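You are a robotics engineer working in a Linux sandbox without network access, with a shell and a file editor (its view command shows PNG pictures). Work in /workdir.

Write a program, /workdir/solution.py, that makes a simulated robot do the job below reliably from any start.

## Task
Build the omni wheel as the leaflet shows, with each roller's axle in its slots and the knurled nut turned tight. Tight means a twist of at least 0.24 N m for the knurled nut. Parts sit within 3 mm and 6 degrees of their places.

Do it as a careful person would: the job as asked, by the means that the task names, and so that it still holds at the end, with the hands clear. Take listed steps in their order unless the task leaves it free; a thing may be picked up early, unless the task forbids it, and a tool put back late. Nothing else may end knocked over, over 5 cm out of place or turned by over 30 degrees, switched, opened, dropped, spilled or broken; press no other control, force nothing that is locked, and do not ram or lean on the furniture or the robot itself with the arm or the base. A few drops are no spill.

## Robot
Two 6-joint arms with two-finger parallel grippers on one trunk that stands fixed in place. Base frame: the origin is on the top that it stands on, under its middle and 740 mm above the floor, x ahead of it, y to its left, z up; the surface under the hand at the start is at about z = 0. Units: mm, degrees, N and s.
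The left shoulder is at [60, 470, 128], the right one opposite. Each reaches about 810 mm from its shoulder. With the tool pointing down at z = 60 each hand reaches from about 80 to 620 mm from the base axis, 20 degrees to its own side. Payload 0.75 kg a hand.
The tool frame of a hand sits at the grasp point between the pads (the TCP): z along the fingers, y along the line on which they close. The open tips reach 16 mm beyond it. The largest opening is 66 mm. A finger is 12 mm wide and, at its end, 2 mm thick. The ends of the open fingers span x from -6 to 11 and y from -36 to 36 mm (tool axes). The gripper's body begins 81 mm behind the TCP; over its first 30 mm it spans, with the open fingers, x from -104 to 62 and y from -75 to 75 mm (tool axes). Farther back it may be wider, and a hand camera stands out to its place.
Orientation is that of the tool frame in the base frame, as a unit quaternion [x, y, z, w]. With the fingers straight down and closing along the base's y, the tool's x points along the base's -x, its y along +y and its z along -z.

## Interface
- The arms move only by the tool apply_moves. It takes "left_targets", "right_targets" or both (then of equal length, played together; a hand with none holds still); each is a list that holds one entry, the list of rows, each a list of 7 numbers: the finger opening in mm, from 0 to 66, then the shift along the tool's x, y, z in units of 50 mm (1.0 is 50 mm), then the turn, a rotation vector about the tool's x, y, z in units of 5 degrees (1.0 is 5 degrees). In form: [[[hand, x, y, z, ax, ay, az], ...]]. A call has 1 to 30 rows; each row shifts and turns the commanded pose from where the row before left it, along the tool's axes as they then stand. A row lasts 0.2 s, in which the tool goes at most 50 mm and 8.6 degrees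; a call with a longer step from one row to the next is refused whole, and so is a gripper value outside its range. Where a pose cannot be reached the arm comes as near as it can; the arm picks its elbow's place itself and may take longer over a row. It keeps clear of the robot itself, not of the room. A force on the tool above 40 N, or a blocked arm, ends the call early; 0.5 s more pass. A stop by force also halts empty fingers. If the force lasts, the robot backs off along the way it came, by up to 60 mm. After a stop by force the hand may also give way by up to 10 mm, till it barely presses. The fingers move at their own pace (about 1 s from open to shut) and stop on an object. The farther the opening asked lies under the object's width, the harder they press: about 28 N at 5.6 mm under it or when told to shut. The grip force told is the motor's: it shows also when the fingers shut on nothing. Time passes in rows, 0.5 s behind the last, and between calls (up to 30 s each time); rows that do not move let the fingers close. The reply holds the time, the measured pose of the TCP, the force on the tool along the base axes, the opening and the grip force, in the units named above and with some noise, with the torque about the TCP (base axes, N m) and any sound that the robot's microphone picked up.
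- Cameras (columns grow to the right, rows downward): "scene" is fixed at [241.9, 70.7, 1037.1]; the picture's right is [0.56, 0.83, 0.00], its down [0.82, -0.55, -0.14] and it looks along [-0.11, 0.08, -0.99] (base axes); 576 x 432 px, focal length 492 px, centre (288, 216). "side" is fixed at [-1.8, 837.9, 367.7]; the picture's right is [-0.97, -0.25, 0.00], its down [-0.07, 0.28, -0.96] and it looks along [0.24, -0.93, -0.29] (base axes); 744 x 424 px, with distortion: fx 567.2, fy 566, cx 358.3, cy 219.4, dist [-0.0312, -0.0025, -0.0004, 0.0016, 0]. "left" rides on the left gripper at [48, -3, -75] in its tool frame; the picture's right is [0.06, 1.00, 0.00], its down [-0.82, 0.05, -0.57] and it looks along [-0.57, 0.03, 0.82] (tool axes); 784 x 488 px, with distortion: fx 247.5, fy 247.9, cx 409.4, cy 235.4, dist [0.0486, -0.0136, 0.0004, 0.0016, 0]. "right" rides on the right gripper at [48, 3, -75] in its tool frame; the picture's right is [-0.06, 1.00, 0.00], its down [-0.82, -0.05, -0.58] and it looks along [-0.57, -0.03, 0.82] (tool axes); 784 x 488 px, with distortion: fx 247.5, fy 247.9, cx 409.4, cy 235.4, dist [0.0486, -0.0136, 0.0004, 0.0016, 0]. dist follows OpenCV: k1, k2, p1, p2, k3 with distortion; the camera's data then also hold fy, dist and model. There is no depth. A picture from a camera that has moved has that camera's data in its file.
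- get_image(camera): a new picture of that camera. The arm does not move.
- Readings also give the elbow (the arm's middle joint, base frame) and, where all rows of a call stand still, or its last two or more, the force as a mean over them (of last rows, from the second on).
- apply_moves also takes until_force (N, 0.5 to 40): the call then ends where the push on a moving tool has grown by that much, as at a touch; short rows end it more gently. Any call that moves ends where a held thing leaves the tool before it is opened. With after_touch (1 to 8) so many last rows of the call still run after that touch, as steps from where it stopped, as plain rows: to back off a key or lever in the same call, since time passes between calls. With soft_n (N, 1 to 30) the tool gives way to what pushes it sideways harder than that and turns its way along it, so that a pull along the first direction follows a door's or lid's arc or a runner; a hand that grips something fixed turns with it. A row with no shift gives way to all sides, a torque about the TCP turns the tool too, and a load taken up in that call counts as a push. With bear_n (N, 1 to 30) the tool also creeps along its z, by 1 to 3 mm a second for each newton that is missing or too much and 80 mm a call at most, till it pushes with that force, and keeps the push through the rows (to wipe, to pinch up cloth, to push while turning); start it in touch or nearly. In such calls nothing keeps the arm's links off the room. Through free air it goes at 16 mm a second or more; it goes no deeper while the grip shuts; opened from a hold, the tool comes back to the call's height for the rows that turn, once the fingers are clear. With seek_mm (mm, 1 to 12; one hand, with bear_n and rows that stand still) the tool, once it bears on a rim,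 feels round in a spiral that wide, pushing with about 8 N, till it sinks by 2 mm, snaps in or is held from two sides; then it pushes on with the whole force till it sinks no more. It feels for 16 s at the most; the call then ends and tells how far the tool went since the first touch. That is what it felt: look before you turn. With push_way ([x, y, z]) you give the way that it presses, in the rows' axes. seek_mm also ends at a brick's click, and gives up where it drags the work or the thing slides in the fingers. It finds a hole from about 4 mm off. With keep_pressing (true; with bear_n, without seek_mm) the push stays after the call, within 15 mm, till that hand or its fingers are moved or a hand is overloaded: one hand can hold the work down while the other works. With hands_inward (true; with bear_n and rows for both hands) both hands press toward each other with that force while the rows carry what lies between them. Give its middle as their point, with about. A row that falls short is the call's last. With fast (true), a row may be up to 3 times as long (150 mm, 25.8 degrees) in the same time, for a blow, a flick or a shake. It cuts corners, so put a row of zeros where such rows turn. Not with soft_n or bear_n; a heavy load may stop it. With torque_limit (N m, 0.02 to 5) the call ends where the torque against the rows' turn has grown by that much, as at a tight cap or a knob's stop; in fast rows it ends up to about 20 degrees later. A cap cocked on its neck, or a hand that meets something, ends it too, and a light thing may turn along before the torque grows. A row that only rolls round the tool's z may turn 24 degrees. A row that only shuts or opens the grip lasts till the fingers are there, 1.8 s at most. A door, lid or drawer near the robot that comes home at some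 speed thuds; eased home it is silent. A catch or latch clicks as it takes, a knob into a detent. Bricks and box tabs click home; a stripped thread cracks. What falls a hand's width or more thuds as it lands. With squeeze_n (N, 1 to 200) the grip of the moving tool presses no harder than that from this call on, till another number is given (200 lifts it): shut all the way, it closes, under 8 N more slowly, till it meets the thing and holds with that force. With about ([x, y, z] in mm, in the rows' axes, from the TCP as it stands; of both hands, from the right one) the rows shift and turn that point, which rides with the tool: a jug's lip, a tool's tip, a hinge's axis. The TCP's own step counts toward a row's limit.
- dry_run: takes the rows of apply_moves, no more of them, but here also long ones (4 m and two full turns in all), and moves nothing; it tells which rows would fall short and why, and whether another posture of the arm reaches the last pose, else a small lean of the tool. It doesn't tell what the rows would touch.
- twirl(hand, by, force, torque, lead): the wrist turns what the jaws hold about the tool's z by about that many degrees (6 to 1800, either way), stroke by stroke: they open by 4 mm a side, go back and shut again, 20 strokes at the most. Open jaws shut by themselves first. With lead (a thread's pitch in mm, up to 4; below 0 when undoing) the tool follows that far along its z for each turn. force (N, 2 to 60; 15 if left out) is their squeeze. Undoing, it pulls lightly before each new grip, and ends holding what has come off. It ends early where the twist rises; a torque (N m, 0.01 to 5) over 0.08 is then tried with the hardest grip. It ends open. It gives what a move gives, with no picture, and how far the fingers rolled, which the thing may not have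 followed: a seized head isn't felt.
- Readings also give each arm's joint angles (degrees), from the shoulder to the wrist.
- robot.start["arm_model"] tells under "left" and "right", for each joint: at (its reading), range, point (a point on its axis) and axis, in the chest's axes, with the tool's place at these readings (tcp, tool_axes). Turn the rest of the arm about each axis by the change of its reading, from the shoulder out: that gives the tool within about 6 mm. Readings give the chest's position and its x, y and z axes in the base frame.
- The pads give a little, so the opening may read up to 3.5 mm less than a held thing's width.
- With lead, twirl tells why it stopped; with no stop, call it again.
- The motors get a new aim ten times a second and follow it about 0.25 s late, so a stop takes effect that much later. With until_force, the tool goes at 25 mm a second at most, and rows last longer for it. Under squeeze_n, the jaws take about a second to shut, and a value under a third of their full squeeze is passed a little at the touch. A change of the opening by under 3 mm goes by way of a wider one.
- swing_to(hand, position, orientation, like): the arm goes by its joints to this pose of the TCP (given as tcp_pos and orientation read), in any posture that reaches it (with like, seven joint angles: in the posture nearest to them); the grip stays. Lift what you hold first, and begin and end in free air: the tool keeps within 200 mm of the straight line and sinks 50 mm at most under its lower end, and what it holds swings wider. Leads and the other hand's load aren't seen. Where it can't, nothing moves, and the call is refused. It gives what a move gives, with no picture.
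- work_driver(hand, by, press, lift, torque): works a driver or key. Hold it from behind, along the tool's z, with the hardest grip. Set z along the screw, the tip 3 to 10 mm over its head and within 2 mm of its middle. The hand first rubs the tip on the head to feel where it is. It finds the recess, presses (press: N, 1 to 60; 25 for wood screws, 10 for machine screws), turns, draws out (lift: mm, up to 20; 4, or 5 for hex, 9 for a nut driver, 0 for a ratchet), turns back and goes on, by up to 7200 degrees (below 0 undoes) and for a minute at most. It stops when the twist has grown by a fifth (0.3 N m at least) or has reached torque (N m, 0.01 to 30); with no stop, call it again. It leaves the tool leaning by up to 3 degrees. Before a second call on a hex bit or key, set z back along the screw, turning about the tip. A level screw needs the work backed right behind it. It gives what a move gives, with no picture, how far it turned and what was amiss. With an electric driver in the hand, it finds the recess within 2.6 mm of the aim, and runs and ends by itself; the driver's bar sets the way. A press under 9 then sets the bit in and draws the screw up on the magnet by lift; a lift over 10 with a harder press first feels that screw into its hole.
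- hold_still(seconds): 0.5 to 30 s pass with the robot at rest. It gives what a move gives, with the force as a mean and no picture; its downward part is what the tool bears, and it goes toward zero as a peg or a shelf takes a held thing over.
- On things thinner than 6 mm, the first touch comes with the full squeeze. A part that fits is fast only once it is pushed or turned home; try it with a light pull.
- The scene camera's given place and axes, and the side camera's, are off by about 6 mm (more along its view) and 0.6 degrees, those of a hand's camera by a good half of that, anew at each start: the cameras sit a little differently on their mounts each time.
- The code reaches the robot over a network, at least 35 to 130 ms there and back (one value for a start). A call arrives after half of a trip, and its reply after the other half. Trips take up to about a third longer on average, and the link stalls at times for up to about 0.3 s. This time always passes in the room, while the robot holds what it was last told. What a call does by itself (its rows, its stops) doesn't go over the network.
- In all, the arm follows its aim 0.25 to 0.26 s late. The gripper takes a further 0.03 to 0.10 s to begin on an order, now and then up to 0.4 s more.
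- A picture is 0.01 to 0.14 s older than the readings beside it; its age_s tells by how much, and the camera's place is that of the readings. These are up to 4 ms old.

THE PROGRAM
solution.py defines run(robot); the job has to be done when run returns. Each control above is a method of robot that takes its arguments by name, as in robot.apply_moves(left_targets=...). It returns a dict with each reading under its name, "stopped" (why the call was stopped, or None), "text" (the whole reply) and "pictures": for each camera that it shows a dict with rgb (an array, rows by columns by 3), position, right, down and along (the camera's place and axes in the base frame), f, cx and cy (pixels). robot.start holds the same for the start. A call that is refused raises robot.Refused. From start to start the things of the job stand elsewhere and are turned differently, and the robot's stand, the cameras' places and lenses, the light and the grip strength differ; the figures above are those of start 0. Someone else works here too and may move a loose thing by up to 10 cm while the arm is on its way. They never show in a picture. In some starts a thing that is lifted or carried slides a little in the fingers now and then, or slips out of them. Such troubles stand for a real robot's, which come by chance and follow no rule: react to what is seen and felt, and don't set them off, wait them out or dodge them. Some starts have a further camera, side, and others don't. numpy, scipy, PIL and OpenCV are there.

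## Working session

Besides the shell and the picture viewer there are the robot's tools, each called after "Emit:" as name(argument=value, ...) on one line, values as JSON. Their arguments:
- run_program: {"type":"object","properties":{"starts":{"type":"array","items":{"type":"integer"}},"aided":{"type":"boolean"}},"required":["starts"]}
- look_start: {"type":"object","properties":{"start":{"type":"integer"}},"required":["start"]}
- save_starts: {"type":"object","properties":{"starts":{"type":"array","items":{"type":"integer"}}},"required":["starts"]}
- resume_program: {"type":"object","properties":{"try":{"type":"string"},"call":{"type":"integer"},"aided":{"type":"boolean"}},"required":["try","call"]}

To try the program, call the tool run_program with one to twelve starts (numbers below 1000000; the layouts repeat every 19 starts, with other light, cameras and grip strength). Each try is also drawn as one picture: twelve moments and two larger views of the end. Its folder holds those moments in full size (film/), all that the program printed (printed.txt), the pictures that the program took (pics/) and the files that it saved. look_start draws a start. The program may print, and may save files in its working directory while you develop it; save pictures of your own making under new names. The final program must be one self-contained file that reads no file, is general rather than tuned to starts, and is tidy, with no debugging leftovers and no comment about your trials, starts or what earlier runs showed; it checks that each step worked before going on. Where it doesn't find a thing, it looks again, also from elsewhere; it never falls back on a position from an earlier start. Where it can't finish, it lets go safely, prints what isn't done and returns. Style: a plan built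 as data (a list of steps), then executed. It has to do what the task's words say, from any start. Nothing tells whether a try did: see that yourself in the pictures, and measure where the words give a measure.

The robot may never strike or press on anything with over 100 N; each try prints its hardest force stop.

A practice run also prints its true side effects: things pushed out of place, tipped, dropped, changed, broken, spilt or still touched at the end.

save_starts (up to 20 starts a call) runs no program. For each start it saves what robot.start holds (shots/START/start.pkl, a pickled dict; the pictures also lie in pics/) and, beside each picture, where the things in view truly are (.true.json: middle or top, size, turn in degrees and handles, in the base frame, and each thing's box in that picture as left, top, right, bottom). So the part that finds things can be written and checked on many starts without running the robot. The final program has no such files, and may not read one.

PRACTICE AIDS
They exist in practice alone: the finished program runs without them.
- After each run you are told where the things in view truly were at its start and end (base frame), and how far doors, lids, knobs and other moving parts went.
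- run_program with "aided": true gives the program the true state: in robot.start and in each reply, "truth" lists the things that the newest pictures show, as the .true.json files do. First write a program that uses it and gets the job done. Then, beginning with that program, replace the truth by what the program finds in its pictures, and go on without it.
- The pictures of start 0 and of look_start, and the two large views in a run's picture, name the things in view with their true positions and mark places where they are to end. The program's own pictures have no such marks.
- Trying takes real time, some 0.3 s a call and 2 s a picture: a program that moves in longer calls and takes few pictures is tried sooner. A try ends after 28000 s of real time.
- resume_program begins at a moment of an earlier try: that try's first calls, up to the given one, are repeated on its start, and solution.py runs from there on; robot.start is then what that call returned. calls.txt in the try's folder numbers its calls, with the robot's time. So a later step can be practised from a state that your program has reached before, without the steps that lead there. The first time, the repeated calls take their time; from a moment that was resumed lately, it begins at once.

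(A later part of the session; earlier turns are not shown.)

Emit:
run_program(starts=[119,120,121,122,123,124,125,126,127,128,129,130], aided=true)

```text
start 119: the program ran to its end; ended at 813 s after 498 calls; force stops 0; side effects: none; picture: runs/040_start119/film.png
truly, at the start (base frame, mm): lower hub middle [266.0, -76.0, 23.0], turned -110.0 degrees; roller middle [95.0, -93.0, 12.0], turned -102.0 degrees; roller middle [375.0, 11.0, 12.0], turned -82.0 degrees; roller middle [108.0, 141.0, 12.0], turned -29.0 degrees; roller middle [360.0, -287.0, 12.0], turned 176.0 degrees; roller middle [401.0, 263.0, 12.0], turned 57.0 degrees; roller middle [332.0, 238.0, 12.0], turned -156.0 degrees; upper hub middle [210.0, -348.0, 10.0], turned -13.0 degrees; knurled nut middle [388.0, -88.0, 8.0], turned -138.0 degrees; roller holder middle [305.0, 130.0, 10.0], turned -90.0 degrees; leaflet middle [569.0, -66.0, 133.0], turned -94.0 degrees; parts bin middle [590.0, 400.0, 63.0], turned -90.0 degrees
truly, at the end (base frame, mm): lower hub middle [252.0, -103.0, 23.0], turned -144.0 degrees; roller middle [300.0, -123.0, 13.0], turned -114.0 degrees; roller middle [209.0, -133.0, 13.0], turned -54.0 degrees; roller middle [294.0, -72.0, 13.0], turned -54.0 degrees; roller middle [257.0, -155.0, 13.0], turned -174.0 degrees; roller middle [204.0, -82.0, 13.0], turned 66.0 degrees; roller middle [247.0, -51.0, 13.0], turned 6.0 degrees; upper hub middle [252.0, -103.0, 26.0], turned -84.0 degrees; knurled nut middle [252.0, -103.0, 43.0], turned -114.0 degrees; parts bin middle [590.0, 400.0, 63.0], turned -90.0 degrees; roller holder middle [305.0, 130.0, 10.0], turned -90.0 degrees; tape measure middle [640.0, -540.0, 33.0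], turned -65.0 degrees
Setback (lay roller 2 in its slots): the fingers did not close on the roller
The wheel is built and its nut is tight.
t=813 calls=498 cpu=60

start 120: the program ran to its end; ended at 838 s after 532 calls; force stops 0; side effects: none; picture: runs/040_start120/film.png
truly, at the start (base frame, mm): lower hub middle [209.0, 72.0, 23.0], turned -5.0 degrees; roller middle [65.0, 237.0, 12.0], turned -176.0 degrees; roller middle [296.0, 183.0, 12.0], turned 156.0 degrees; roller middle [229.0, 392.0, 11.0], turned 151.0 degrees; roller middle [88.0, 153.0, 12.0], turned -30.0 degrees; roller middle [371.0, 217.0, 12.0], turned 130.0 degrees; roller middle [431.0, 243.0, 12.0], turned -101.0 degrees; upper hub middle [213.0, -140.0, 10.0], turned -61.0 degrees; knurled nut middle [287.0, -357.0, 8.0], turned 1.0 degrees; leaflet middle [525.0, -48.0, 133.0], turned -80.0 degrees; roller holder middle [255.0, 280.0, 10.0], turned -90.0 degrees; parts bin middle [540.0, 550.0, 63.0], turned -90.0 degrees
truly, at the end (base frame, mm): lower hub middle [204.0, 72.0, 23.0], turned 162.0 degrees; roller middle [154.0, 88.0, 13.0], turned 72.0 degrees; roller middle [164.0, 37.0, 13.0], turned -48.0 degrees; roller middle [192.0, 123.0, 13.0], turned -168.0 degrees; roller middle [214.0, 21.0, 13.0], turned 12.0 degrees; roller middle [243.0, 107.0, 13.0], turned 132.0 degrees; roller middle [253.0, 56.0, 13.0], turned -108.0 degrees; upper hub middle [203.0, 72.0, 26.0], turned 41.0 degrees; knurled nut middle [204.0, 72.0, 43.0], turned -114.0 degrees; roller holder middle [255.0, 280.0, 10.0], turned -90.0 degrees; parts bin middle [540.0, 550.0, 63.0], turned -90.0 degrees; tape measure middle [590.0, -390.0, 33.0], turned -65.0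 degrees
The wheel is built and its nut is tight.
t=838 calls=532 cpu=36

start 121: the program ran to its end; ended at 710 s after 443 calls; force stops 0; side effects: none; picture: runs/040_start121/film.png
truly, at the start (base frame, mm): lower hub middle [334.0, 14.0, 23.0], turned -90.0 degrees; roller middle [421.0, 121.0, 12.0], turned 95.0 degrees; roller middle [161.0, 31.0, 12.0], turned -75.0 degrees; roller middle [444.0, 264.0, 12.0], turned -62.0 degrees; roller middle [104.0, 210.0, 12.0], turned -49.0 degrees; roller middle [232.0, 36.0, 12.0], turned 55.0 degrees; roller middle [311.0, 372.0, 12.0], turned 151.0 degrees; upper hub middle [381.0, -200.0, 10.0], turned -175.0 degrees; knurled nut middle [224.0, -337.0, 8.0], turned -48.0 degrees; roller holder middle [305.0, 230.0, 10.0], turned -90.0 degrees; leaflet middle [582.0, -13.0, 133.0], turned -90.0 degrees
truly, at the end (base frame, mm): lower hub middle [329.0, 23.0, 23.0], turned -114.0 degrees; roller middle [350.0, 71.0, 13.0], turned 156.0 degrees; roller middle [307.0, -24.0, 13.0], turned 156.0 degrees; roller middle [381.0, 29.0, 13.0], turned -84.0 degrees; roller middle [298.0, 65.0, 13.0], turned -144.0 degrees; roller middle [359.0, -19.0, 13.0], turned 35.0 degrees; roller middle [277.0, 17.0, 13.0], turned 95.0 degrees; upper hub middle [328.0, 23.0, 26.0], turned -114.0 degrees; knurled nut middle [329.0, 23.0, 43.0], turned -83.0 degrees; roller holder middle [305.0, 230.0, 10.0], turned -90.0 degrees; parts bin middle [590.0, 500.0, 63.0], turned -90.0 degrees; tape measure middle [640.0, -440.0, 33.0], turned -65.0 degrees
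Setback (start the nut): the nut is not where it was
The wheel is built and its nut is tight.
t=710 calls=443 cpu=34

start 122: the program ran to its end; ended at 826 s after 536 calls; force stops 0; side effects: none; picture: runs/040_start122/film.png
truly, at the start (base frame, mm): lower hub middle [243.0, -57.0, 23.0], turned 2.0 degrees; roller middle [80.0, -20.0, 12.0], turned -94.0 degrees; roller middle [356.0, 270.0, 12.0], turned -165.0 degrees; roller middle [227.0, 263.0, 12.0], turned -81.0 degrees; roller middle [313.0, 199.0, 12.0], turned 46.0 degrees; roller middle [44.0, 226.0, 19.0], turned -121.0 degrees; roller middle [214.0, 174.0, 12.0], turned -43.0 degrees; upper hub middle [240.0, -260.0, 10.0], turned 63.0 degrees; knurled nut middle [108.0, -346.0, 8.0], turned 128.0 degrees; leaflet middle [463.0, -65.0, 133.0], turned -88.0 degrees; roller holder middle [91.0, 197.0, 10.0], turned -86.0 degrees; parts bin middle [490.0, 450.0, 63.0], turned -90.0 degrees
truly, at the end (base frame, mm): lower hub middle [239.0, -67.0, 23.0], turned -18.0 degrees; roller middle [250.0, -118.0, 13.0], turned -168.0 degrees; roller middle [200.0, -103.0, 13.0], turned -48.0 degrees; roller middle [189.0, -51.0, 13.0], turned -108.0 degrees; roller middle [228.0, -16.0, 13.0], turned -168.0 degrees; roller middle [289.0, -83.0, 13.0], turned 72.0 degrees; roller middle [277.0, -32.0, 13.0], turned -48.0 degrees; upper hub middle [239.0, -67.0, 26.0], turned -18.0 degrees; knurled nut middle [239.0, -67.0, 43.0], turned 107.0 degrees; parts bin middle [490.0, 450.0, 63.0], turned -90.0 degrees; tape measure middle [540.0, -490.0, 33.0], turned -65.0 degrees; roller holder middle [71.0, 198.0, 10.0], turned -86.0 degrees
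The wheel is built and its nut is tight.
t=826 calls=536 cpu=45

start 123: the program ran to its end; ended at 716 s after 491 calls; force stops 0; side effects: none; picture: runs/040_start123/film.png
truly, at the start (base frame, mm): lower hub middle [217.0, 71.0, 23.0], turned -102.0 degrees; roller middle [-4.0, 223.0, 12.0], turned 138.0 degrees; roller middle [390.0, 346.0, 12.0], turned 121.0 degrees; roller middle [313.0, 175.0, 12.0], turned 171.0 degrees; roller middle [94.0, 203.0, 12.0], turned 49.0 degrees; roller middle [348.0, 122.0, 12.0], turned 160.0 degrees; roller middle [79.0, 112.0, 12.0], turned -103.0 degrees; upper hub middle [201.0, -198.0, 10.0], turned 3.0 degrees; knurled nut middle [390.0, -135.0, 8.0], turned -124.0 degrees; leaflet middle [550.0, 78.0, 133.0], turned -94.0 degrees; roller holder middle [255.0, 280.0, 10.0], turned -90.0 degrees; parts bin middle [540.0, 550.0, 63.0], turned -90.0 degrees
truly, at the end (base frame, mm): lower hub middle [214.0, 103.0, 23.0], turned 129.0 degrees; roller middle [163.0, 96.0, 13.0], turned 99.0 degrees; roller middle [233.0, 152.0, 13.0], turned -21.0 degrees; roller middle [247.0, 63.0, 13.0], turned 39.0 degrees; roller middle [266.0, 112.0, 13.0], turned -81.0 degrees; roller middle [195.0, 54.0, 13.0], turned -22.0 degrees; roller middle [182.0, 144.0, 13.0], turned -141.0 degrees; upper hub middle [214.0, 103.0, 26.0], turned -51.0 degrees; knurled nut middle [214.0, 103.0, 43.0], turned 53.0 degrees; roller holder middle [255.0, 280.0, 10.0], turned -90.0 degrees; parts bin middle [540.0, 550.0, 63.0], turned -90.0 degrees; tape measure middle [590.0, -390.0, 33.0], turned -65.0 degrees
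The wheel is built and its nut is tight.
t=716 calls=491 cpu=34

start 124: the program ran to its end; ended at 885 s after 551 calls; force stops 0; side effects: none; picture: runs/040_start124/film.png
truly, at the start (base frame, mm): lower hub middle [194.0, -27.0, 23.0], turned -135.0 degrees; roller middle [389.0, 184.0, 12.0], turned 121.0 degrees; roller middle [248.0, 285.0, 12.0], turned -162.0 degrees; roller middle [204.0, 148.0, 17.0], turned 32.0 degrees; roller middle [48.0, 234.0, 12.0], turned -38.0 degrees; roller middle [422.0, 251.0, 12.0], turned 26.0 degrees; roller middle [130.0, 143.0, 12.0], turned 96.0 degrees; upper hub middle [253.0, -263.0, 10.0], turned -141.0 degrees; knurled nut middle [55.0, -168.0, 8.0], turned 67.0 degrees; tape measure middle [590.0, -490.0, 33.0], turned -65.0 degrees; parts bin middle [540.0, 450.0, 63.0], turned -90.0 degrees; roller holder middle [255.0, 180.0, 10.0], turned -90.0 degrees; leaflet middle [501.0, -128.0, 133.0], turned -81.0 degrees
truly, at the end (base frame, mm): lower hub middle [188.0, -48.0, 23.0], turned 75.0 degrees; roller middle [138.0, -62.0, 13.0], turned 105.0 degrees; roller middle [202.0, 3.0, 13.0], turned 165.0 degrees; roller middle [226.0, -84.0, 13.0], turned -134.0 degrees; roller middle [238.0, -34.0, 13.0], turned -75.0 degrees; roller middle [151.0, -12.0, 13.0], turned 46.0 degrees; roller middle [175.0, -99.0, 13.0], turned -15.0 degrees; upper hub middle [188.0, -48.0, 26.0], turned 15.0 degrees; knurled nut middle [188.0, -48.0, 43.0], turned -53.0 degrees; parts bin middle [540.0, 450.0, 63.0], turned -90.0 degrees; roller holder middle [255.0, 180.0, 10.0], turned -90.0 degrees; tape measure middle [590.0, -490.0, 33.0], turned -65.0 degrees; leaflet middle [501.0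, -128.0, 133.0], turned -81.0 degrees
The wheel is built and its nut is tight.
t=885 calls=551 cpu=42

start 125: the program ran to its end; ended at 790 s after 502 calls; force stops 0; side effects: none; picture: runs/040_start125/film.png
truly, at the start (base frame, mm): lower hub middle [303.0, 5.0, 23.0], turned -115.0 degrees; roller middle [276.0, 316.0, 12.0], turned -142.0 degrees; roller middle [86.0, -30.0, 12.0], turned 122.0 degrees; roller middle [455.0, 247.0, 12.0], turned 14.0 degrees; roller middle [71.0, 274.0, 12.0], turned 168.0 degrees; roller middle [177.0, 70.0, 12.0], turned -98.0 degrees; roller middle [388.0, 155.0, 12.0], turned -9.0 degrees; upper hub middle [275.0, -174.0, 10.0], turned 98.0 degrees; knurled nut middle [185.0, -373.0, 8.0], turned -140.0 degrees; roller holder middle [255.0, 180.0, 10.0], turned -90.0 degrees; leaflet middle [531.0, -131.0, 133.0], turned -88.0 degrees; parts bin middle [540.0, 450.0, 63.0], turned -90.0 degrees
truly, at the end (base frame, mm): lower hub middle [286.0, 36.0, 23.0], turned -146.0 degrees; roller middle [282.0, 88.0, 13.0], turned -176.0 degrees; roller middle [242.0, 6.0, 13.0], turned 124.0 degrees; roller middle [333.0, 13.0, 13.0], turned -116.0 degrees; roller middle [289.0, -17.0, 13.0], turned -176.0 degrees; roller middle [239.0, 58.0, 13.0], turned -116.0 degrees; roller middle [328.0, 65.0, 13.0], turned -56.0 degrees; upper hub middle [286.0, 35.0, 26.0], turned 154.0 degrees; knurled nut middle [286.0, 36.0, 43.0], turned -179.0 degrees; parts bin middle [540.0, 450.0, 63.0], turned -90.0 degrees; roller holder middle [255.0, 180.0, 10.0], turned -90.0 degrees; tape measure middle [590.0, -490.0, 33.0], turned -65.0 degrees
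The wheel is built and its nut is tight.
t=790 calls=502 cpu=38

start 126: the program ran to its end; ended at 837 s after 533 calls; force stops 0; side effects: none; picture: runs/040_start126/film.png
truly, at the start (base frame, mm): lower hub middle [252.0, 77.0, 23.0], turned -87.0 degrees; roller middle [104.0, 341.0, 12.0], turned 92.0 degrees; roller middle [368.0, 74.0, 12.0], turned -171.0 degrees; roller middle [360.0, 125.0, 12.0], turned -153.0 degrees; roller middle [125.0, 172.0, 12.0], turned -53.0 degrees; roller middle [172.0, 373.0, 12.0], turned -85.0 degrees; roller middle [494.0, 308.0, 12.0], turned 95.0 degrees; upper hub middle [257.0, -146.0, 10.0], turned 158.0 degrees; knurled nut middle [58.0, -265.0, 8.0], turned -12.0 degrees; leaflet middle [537.0, -10.0, 133.0], turned -95.0 degrees; roller holder middle [255.0, 280.0, 10.0], turned -90.0 degrees; parts bin middle [540.0, 550.0, 63.0], turned -90.0 degrees
truly, at the end (base frame, mm): lower hub middle [215.0, 71.0, 23.0], turned 133.0 degrees; roller middle [230.0, 120.0, 13.0], turned -17.0 degrees; roller middle [251.0, 32.0, 13.0], turned -137.0 degrees; roller middle [199.0, 21.0, 13.0], turned -17.0 degrees; roller middle [265.0, 82.0, 13.0], turned 103.0 degrees; roller middle [179.0, 109.0, 13.0], turned -137.0 degrees; roller middle [164.0, 59.0, 13.0], turned 103.0 degrees; upper hub middle [215.0, 71.0, 26.0], turned 133.0 degrees; knurled nut middle [215.0, 71.0, 43.0], turned 106.0 degrees; roller holder middle [255.0, 280.0, 10.0], turned -90.0 degrees; parts bin middle [540.0, 550.0, 63.0], turned -90.0 degrees; tape measure middle [590.0, -390.0, 33.0], turned -65.0 degrees
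The wheel is built and its nut is tight.
t=836 calls=533 cpu=38

start 127: the program ran to its end; ended at 859 s after 512 calls; force stops 0; side effects: none; picture: runs/040_start127/film.png
truly, at the start (base frame, mm): lower hub middle [305.0, 20.0, 23.0], turned -78.0 degrees; roller middle [512.0, 216.0, 12.0], turned 179.0 degrees; roller middle [190.0, 205.0, 12.0], turned -32.0 degrees; roller middle [339.0, 126.0, 12.0], turned -99.0 degrees; roller middle [182.0, -1.0, 12.0], turned -75.0 degrees; roller middle [202.0, 324.0, 12.0], turned 80.0 degrees; roller middle [432.0, 200.0, 12.0], turned 90.0 degrees; upper hub middle [309.0, -155.0, 10.0], turned -174.0 degrees; knurled nut middle [389.0, -297.0, 8.0], turned 173.0 degrees; roller holder middle [305.0, 230.0, 10.0], turned -90.0 degrees; leaflet middle [572.0, -45.0, 133.0], turned -94.0 degrees
truly, at the end (base frame, mm): lower hub middle [302.0, 31.0, 23.0], turned -159.0 degrees; roller middle [261.0, 64.0, 13.0], turned 51.0 degrees; roller middle [350.0, 49.0, 13.0], turned -69.0 degrees; roller middle [343.0, -2.0, 13.0], turned -129.0 degrees; roller middle [310.0, 82.0, 13.0], turned 172.0 degrees; roller middle [253.0, 12.0, 13.0], turned 111.0 degrees; roller middle [294.0, -21.0, 13.0], turned 172.0 degrees; upper hub middle [302.0, 31.0, 26.0], turned 21.0 degrees; knurled nut middle [302.0, 31.0, 43.0], turned 97.0 degrees; roller holder middle [305.0, 230.0, 10.0], turned -90.0 degrees; parts bin middle [590.0, 500.0, 63.0], turned -90.0 degrees; tape measure middle [640.0, -440.0, 33.0], turned -65.0 degrees
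Setback (put on the upper hub): stopped in row 9 (right hand): the held thing left the tool; the commanded pose is now the measured one
The wheel is built and its nut is tight.
t=859 calls=512 cpu=39

start 128: the program ran to its end; ended at 880 s after 549 calls; force stops 0; side effects: none; picture: runs/040_start128/film.png
truly, at the start (base frame, mm): lower hub middle [312.0, -129.0, 23.0], turned 5.0 degrees; roller middle [298.0, 237.0, 12.0], turned -59.0 degrees; roller middle [116.0, 146.0, 12.0], turned 119.0 degrees; roller middle [148.0, 26.0, 12.0], turned 89.0 degrees; roller middle [515.0, 190.0, 12.0], turned 169.0 degrees; roller middle [455.0, -40.0, 12.0], turned 147.0 degrees; roller middle [191.0, 191.0, 12.0], turned 96.0 degrees; upper hub middle [310.0, -369.0, 10.0], turned 112.0 degrees; knurled nut middle [168.0, -243.0, 8.0], turned 170.0 degrees; roller holder middle [305.0, 130.0, 10.0], turned -90.0 degrees; leaflet middle [604.0, -73.0, 133.0], turned -88.0 degrees; parts bin middle [590.0, 400.0, 63.0], turned -90.0 degrees
truly, at the end (base frame, mm): lower hub middle [289.0, -159.0, 23.0], turned -71.0 degrees; roller middle [323.0, -119.0, 13.0], turned 140.0 degrees; roller middle [273.0, -109.0, 13.0], turned -161.0 degrees; roller middle [256.0, -198.0, 13.0], turned -41.0 degrees; roller middle [308.0, -208.0, 13.0], turned -161.0 degrees; roller middle [238.0, -149.0, 13.0], turned -101.0 degrees; roller middle [341.0, -168.0, 13.0], turned -101.0 degrees; upper hub middle [289.0, -159.0, 26.0], turned 169.0 degrees; knurled nut middle [289.0, -159.0, 43.0], turned -40.0 degrees; parts bin middle [590.0, 400.0, 63.0], turned -90.0 degrees; roller holder middle [305.0, 130.0, 10.0], turned -90.0 degrees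; tape measure middle [640.0, -540.0, 33.0], turned -65.0 degrees
The wheel is built and its nut is tight.
t=880 calls=549 cpu=41

start 129: the program ran to its end; ended at 920 s after 546 calls; force stops 0; side effects: none; picture: runs/040_start129/film.png
truly, at the start (base frame, mm): lower hub middle [364.0, -10.0, 23.0], turned 20.0 degrees; roller middle [212.0, 102.0, 12.0], turned -135.0 degrees; roller middle [265.0, 263.0, 17.0], turned 26.0 degrees; roller middle [376.0, 344.0, 12.0], turned -156.0 degrees; roller middle [457.0, 273.0, 12.0], turned 98.0 degrees; roller middle [417.0, 164.0, 12.0], turned 9.0 degrees; roller middle [120.0, 277.0, 12.0], turned 153.0 degrees; upper hub middle [154.0, -130.0, 10.0], turned -141.0 degrees; knurled nut middle [393.0, -280.0, 8.0], turned -116.0 degrees; leaflet middle [591.0, -46.0, 133.0], turned -89.0 degrees; roller holder middle [305.0, 230.0, 10.0], turned -90.0 degrees; parts bin middle [590.0, 500.0, 63.0], turned -90.0 degrees
truly, at the end (base frame, mm): lower hub middle [351.0, -45.0, 23.0], turned -25.0 degrees; roller middle [399.0, -66.0, 13.0], turned -115.0 degrees; roller middle [303.0, -24.0, 13.0], turned 65.0 degrees; roller middle [309.0, -76.0, 13.0], turned 126.0 degrees; roller middle [345.0, 6.0, 13.0], turned -175.0 degrees; roller middle [393.0, -14.0, 13.0], turned 125.0 degrees; roller middle [357.0, -96.0, 13.0], turned -175.0 degrees; upper hub middle [351.0, -45.0, 26.0], turned -145.0 degrees; knurled nut middle [351.0, -45.0, 43.0], turned -175.0 degrees; roller holder middle [305.0, 230.0, 10.0], turned -90.0 degrees; parts bin middle [590.0, 500.0, 63.0], turned -90.0 degrees; tape measure middle [640.0, -440.0, 33.0], turned -65.0 degrees
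Setback (lay roller 4 in its slots): the roller is not where it was
Setback (lay roller 4 in its slots): the roller is not where it was
Setback (start the nut): stopped in row 6 (right hand): the held thing left the tool; the commanded pose is now the measured one
The wheel is built and its nut is tight.
t=920 calls=546 cpu=56

start 130: the program ran to its end; ended at 736 s after 472 calls; force stops 0; side effects: none; picture: runs/040_start130/film.png
truly, at the start (base frame, mm): lower hub middle [285.0, 11.0, 23.0], turned -90.0 degrees; roller middle [169.0, 84.0, 12.0], turned -90.0 degrees; roller middle [107.0, 183.0, 12.0], turned -17.0 degrees; roller middle [396.0, 322.0, 12.0], turned 74.0 degrees; roller middle [189.0, 315.0, 12.0], turned 155.0 degrees; roller middle [449.0, 51.0, 12.0], turned 138.0 degrees; roller middle [307.0, 143.0, 12.0], turned -1.0 degrees; upper hub middle [337.0, -158.0, 10.0], turned -170.0 degrees; knurled nut middle [150.0, -277.0, 8.0], turned -152.0 degrees; roller holder middle [305.0, 230.0, 10.0], turned -90.0 degrees; leaflet middle [606.0, 47.0, 133.0], turned -92.0 degrees
truly, at the end (base frame, mm): lower hub middle [275.0, 13.0, 23.0], turned -52.0 degrees; roller middle [327.0, 21.0, 13.0], turned -82.0 degrees; roller middle [294.0, 62.0, 13.0], turned -22.0 degrees; roller middle [224.0, 5.0, 13.0], turned 98.0 degrees; roller middle [308.0, -28.0, 13.0], turned 38.0 degrees; roller middle [256.0, -36.0, 13.0], turned 158.0 degrees; roller middle [243.0, 54.0, 13.0], turned 39.0 degrees; upper hub middle [275.0, 13.0, 26.0], turned -52.0 degrees; knurled nut middle [275.0, 13.0, 43.0], turned 156.0 degrees; roller holder middle [305.0, 230.0, 10.0], turned -90.0 degrees; parts bin middle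 [590.0, 500.0, 63.0], turned -90.0 degrees; tape measure middle [640.0, -440.0, 33.0], turned -65.0 degrees
The wheel is built and its nut is tight.
t=736 calls=472 cpu=32
```

```bash
cd /workdir; ls runs | tail -20; wc -l src/*.py
```

```text
036_start92
036_start93
036_start94
036_start95
036_start96
036_start97
036_start98
036_start99
040_start119
040_start120
040_start121
040_start122
040_start123
040_start124
040_start125
040_start126
040_start127
040_start128
040_start129
040_start130
  173 src/a_geometry.py
  308 src/b_vision.py
  178 src/c_search.py
  186 src/d_room.py
  304 src/e_arm.py
  378 src/f_bench.py
  500 src/g_job.py
   37 src/h_plan.py
 2064 total
```

```bash
cd /workdir; for d in runs/040_*; do echo "$d: $(grep -h '= twists' $d/trace.txt | tail -1 | cut -c1-200)"; done; ls runs/040_start122
```

```text
runs/040_start119: 492   797   = twists 0.41 true [([252.0, -103.0, 43.0], -114.0, 0)] [([252.0, -103.0, 23.0], -144.0, 0)]
runs/040_start120: 526   823   = twists 0.39 0.44 true [([204.0, 72.0, 43.0], -114.0, 0)] [([204.0, 72.0, 23.0], 162.0, 0)]
runs/040_start121: 438   696   = twists 0.41 true [([329.0, 23.0, 43.0], -83.0, 0)] [([329.0, 23.0, 23.0], -114.0, 0)]
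runs/040_start122: 530   810   = twists 0.41 true [([239.0, -67.0, 43.0], 107.0, 0)] [([239.0, -67.0, 23.0], -18.0, 0)]
runs/040_start123: 487   703   = twists 0.45 true [([214.0, 103.0, 43.0], 53.0, 0)] [([214.0, 103.0, 23.0], 129.0, 0)]
runs/040_start124: 545   870   = twists 0.37 0.34 0.40 true [([188.0, -48.0, 43.0], -53.0, 0)] [([188.0, -48.0, 23.0], 75.0, 0)]
runs/040_start125: 498   776   = twists 0.41 true [([286.0, 36.0, 43.0], -179.0, 0)] [([286.0, 36.0, 23.0], -146.0, 0)]
runs/040_start126: 528   822   = twists 0.43 true [([215.0, 71.0, 43.0], 106.0, 0)] [([215.0, 71.0, 23.0], 133.0, 0)]
runs/040_start127: 508   846   = twists 0.37 0.43 true [([302.0, 31.0, 43.0], 97.0, 0)] [([302.0, 31.0, 23.0], -159.0, 0)]
runs/040_start128: 545   867   = twists 0.48 true [([289.0, -159.0, 43.0], -40.0, 0)] [([289.0, -159.0, 23.0], -71.0, 0)]
runs/040_start129: 540   905   = twists 0.43 true [([351.0, -45.0, 43.0], -175.0, 0)] [([351.0, -45.0, 23.0], -25.0, 0)]
runs/040_start130: 468   723   = twists 0.41 true [([275.0, 13.0, 43.0], 156.0, 0)] [([275.0, 13.0, 23.0], -52.0, 0)]
calls.txt
film
film.png
leads.pkl
log.pkl
pics
printed.txt
solution.py
trace.txt
```

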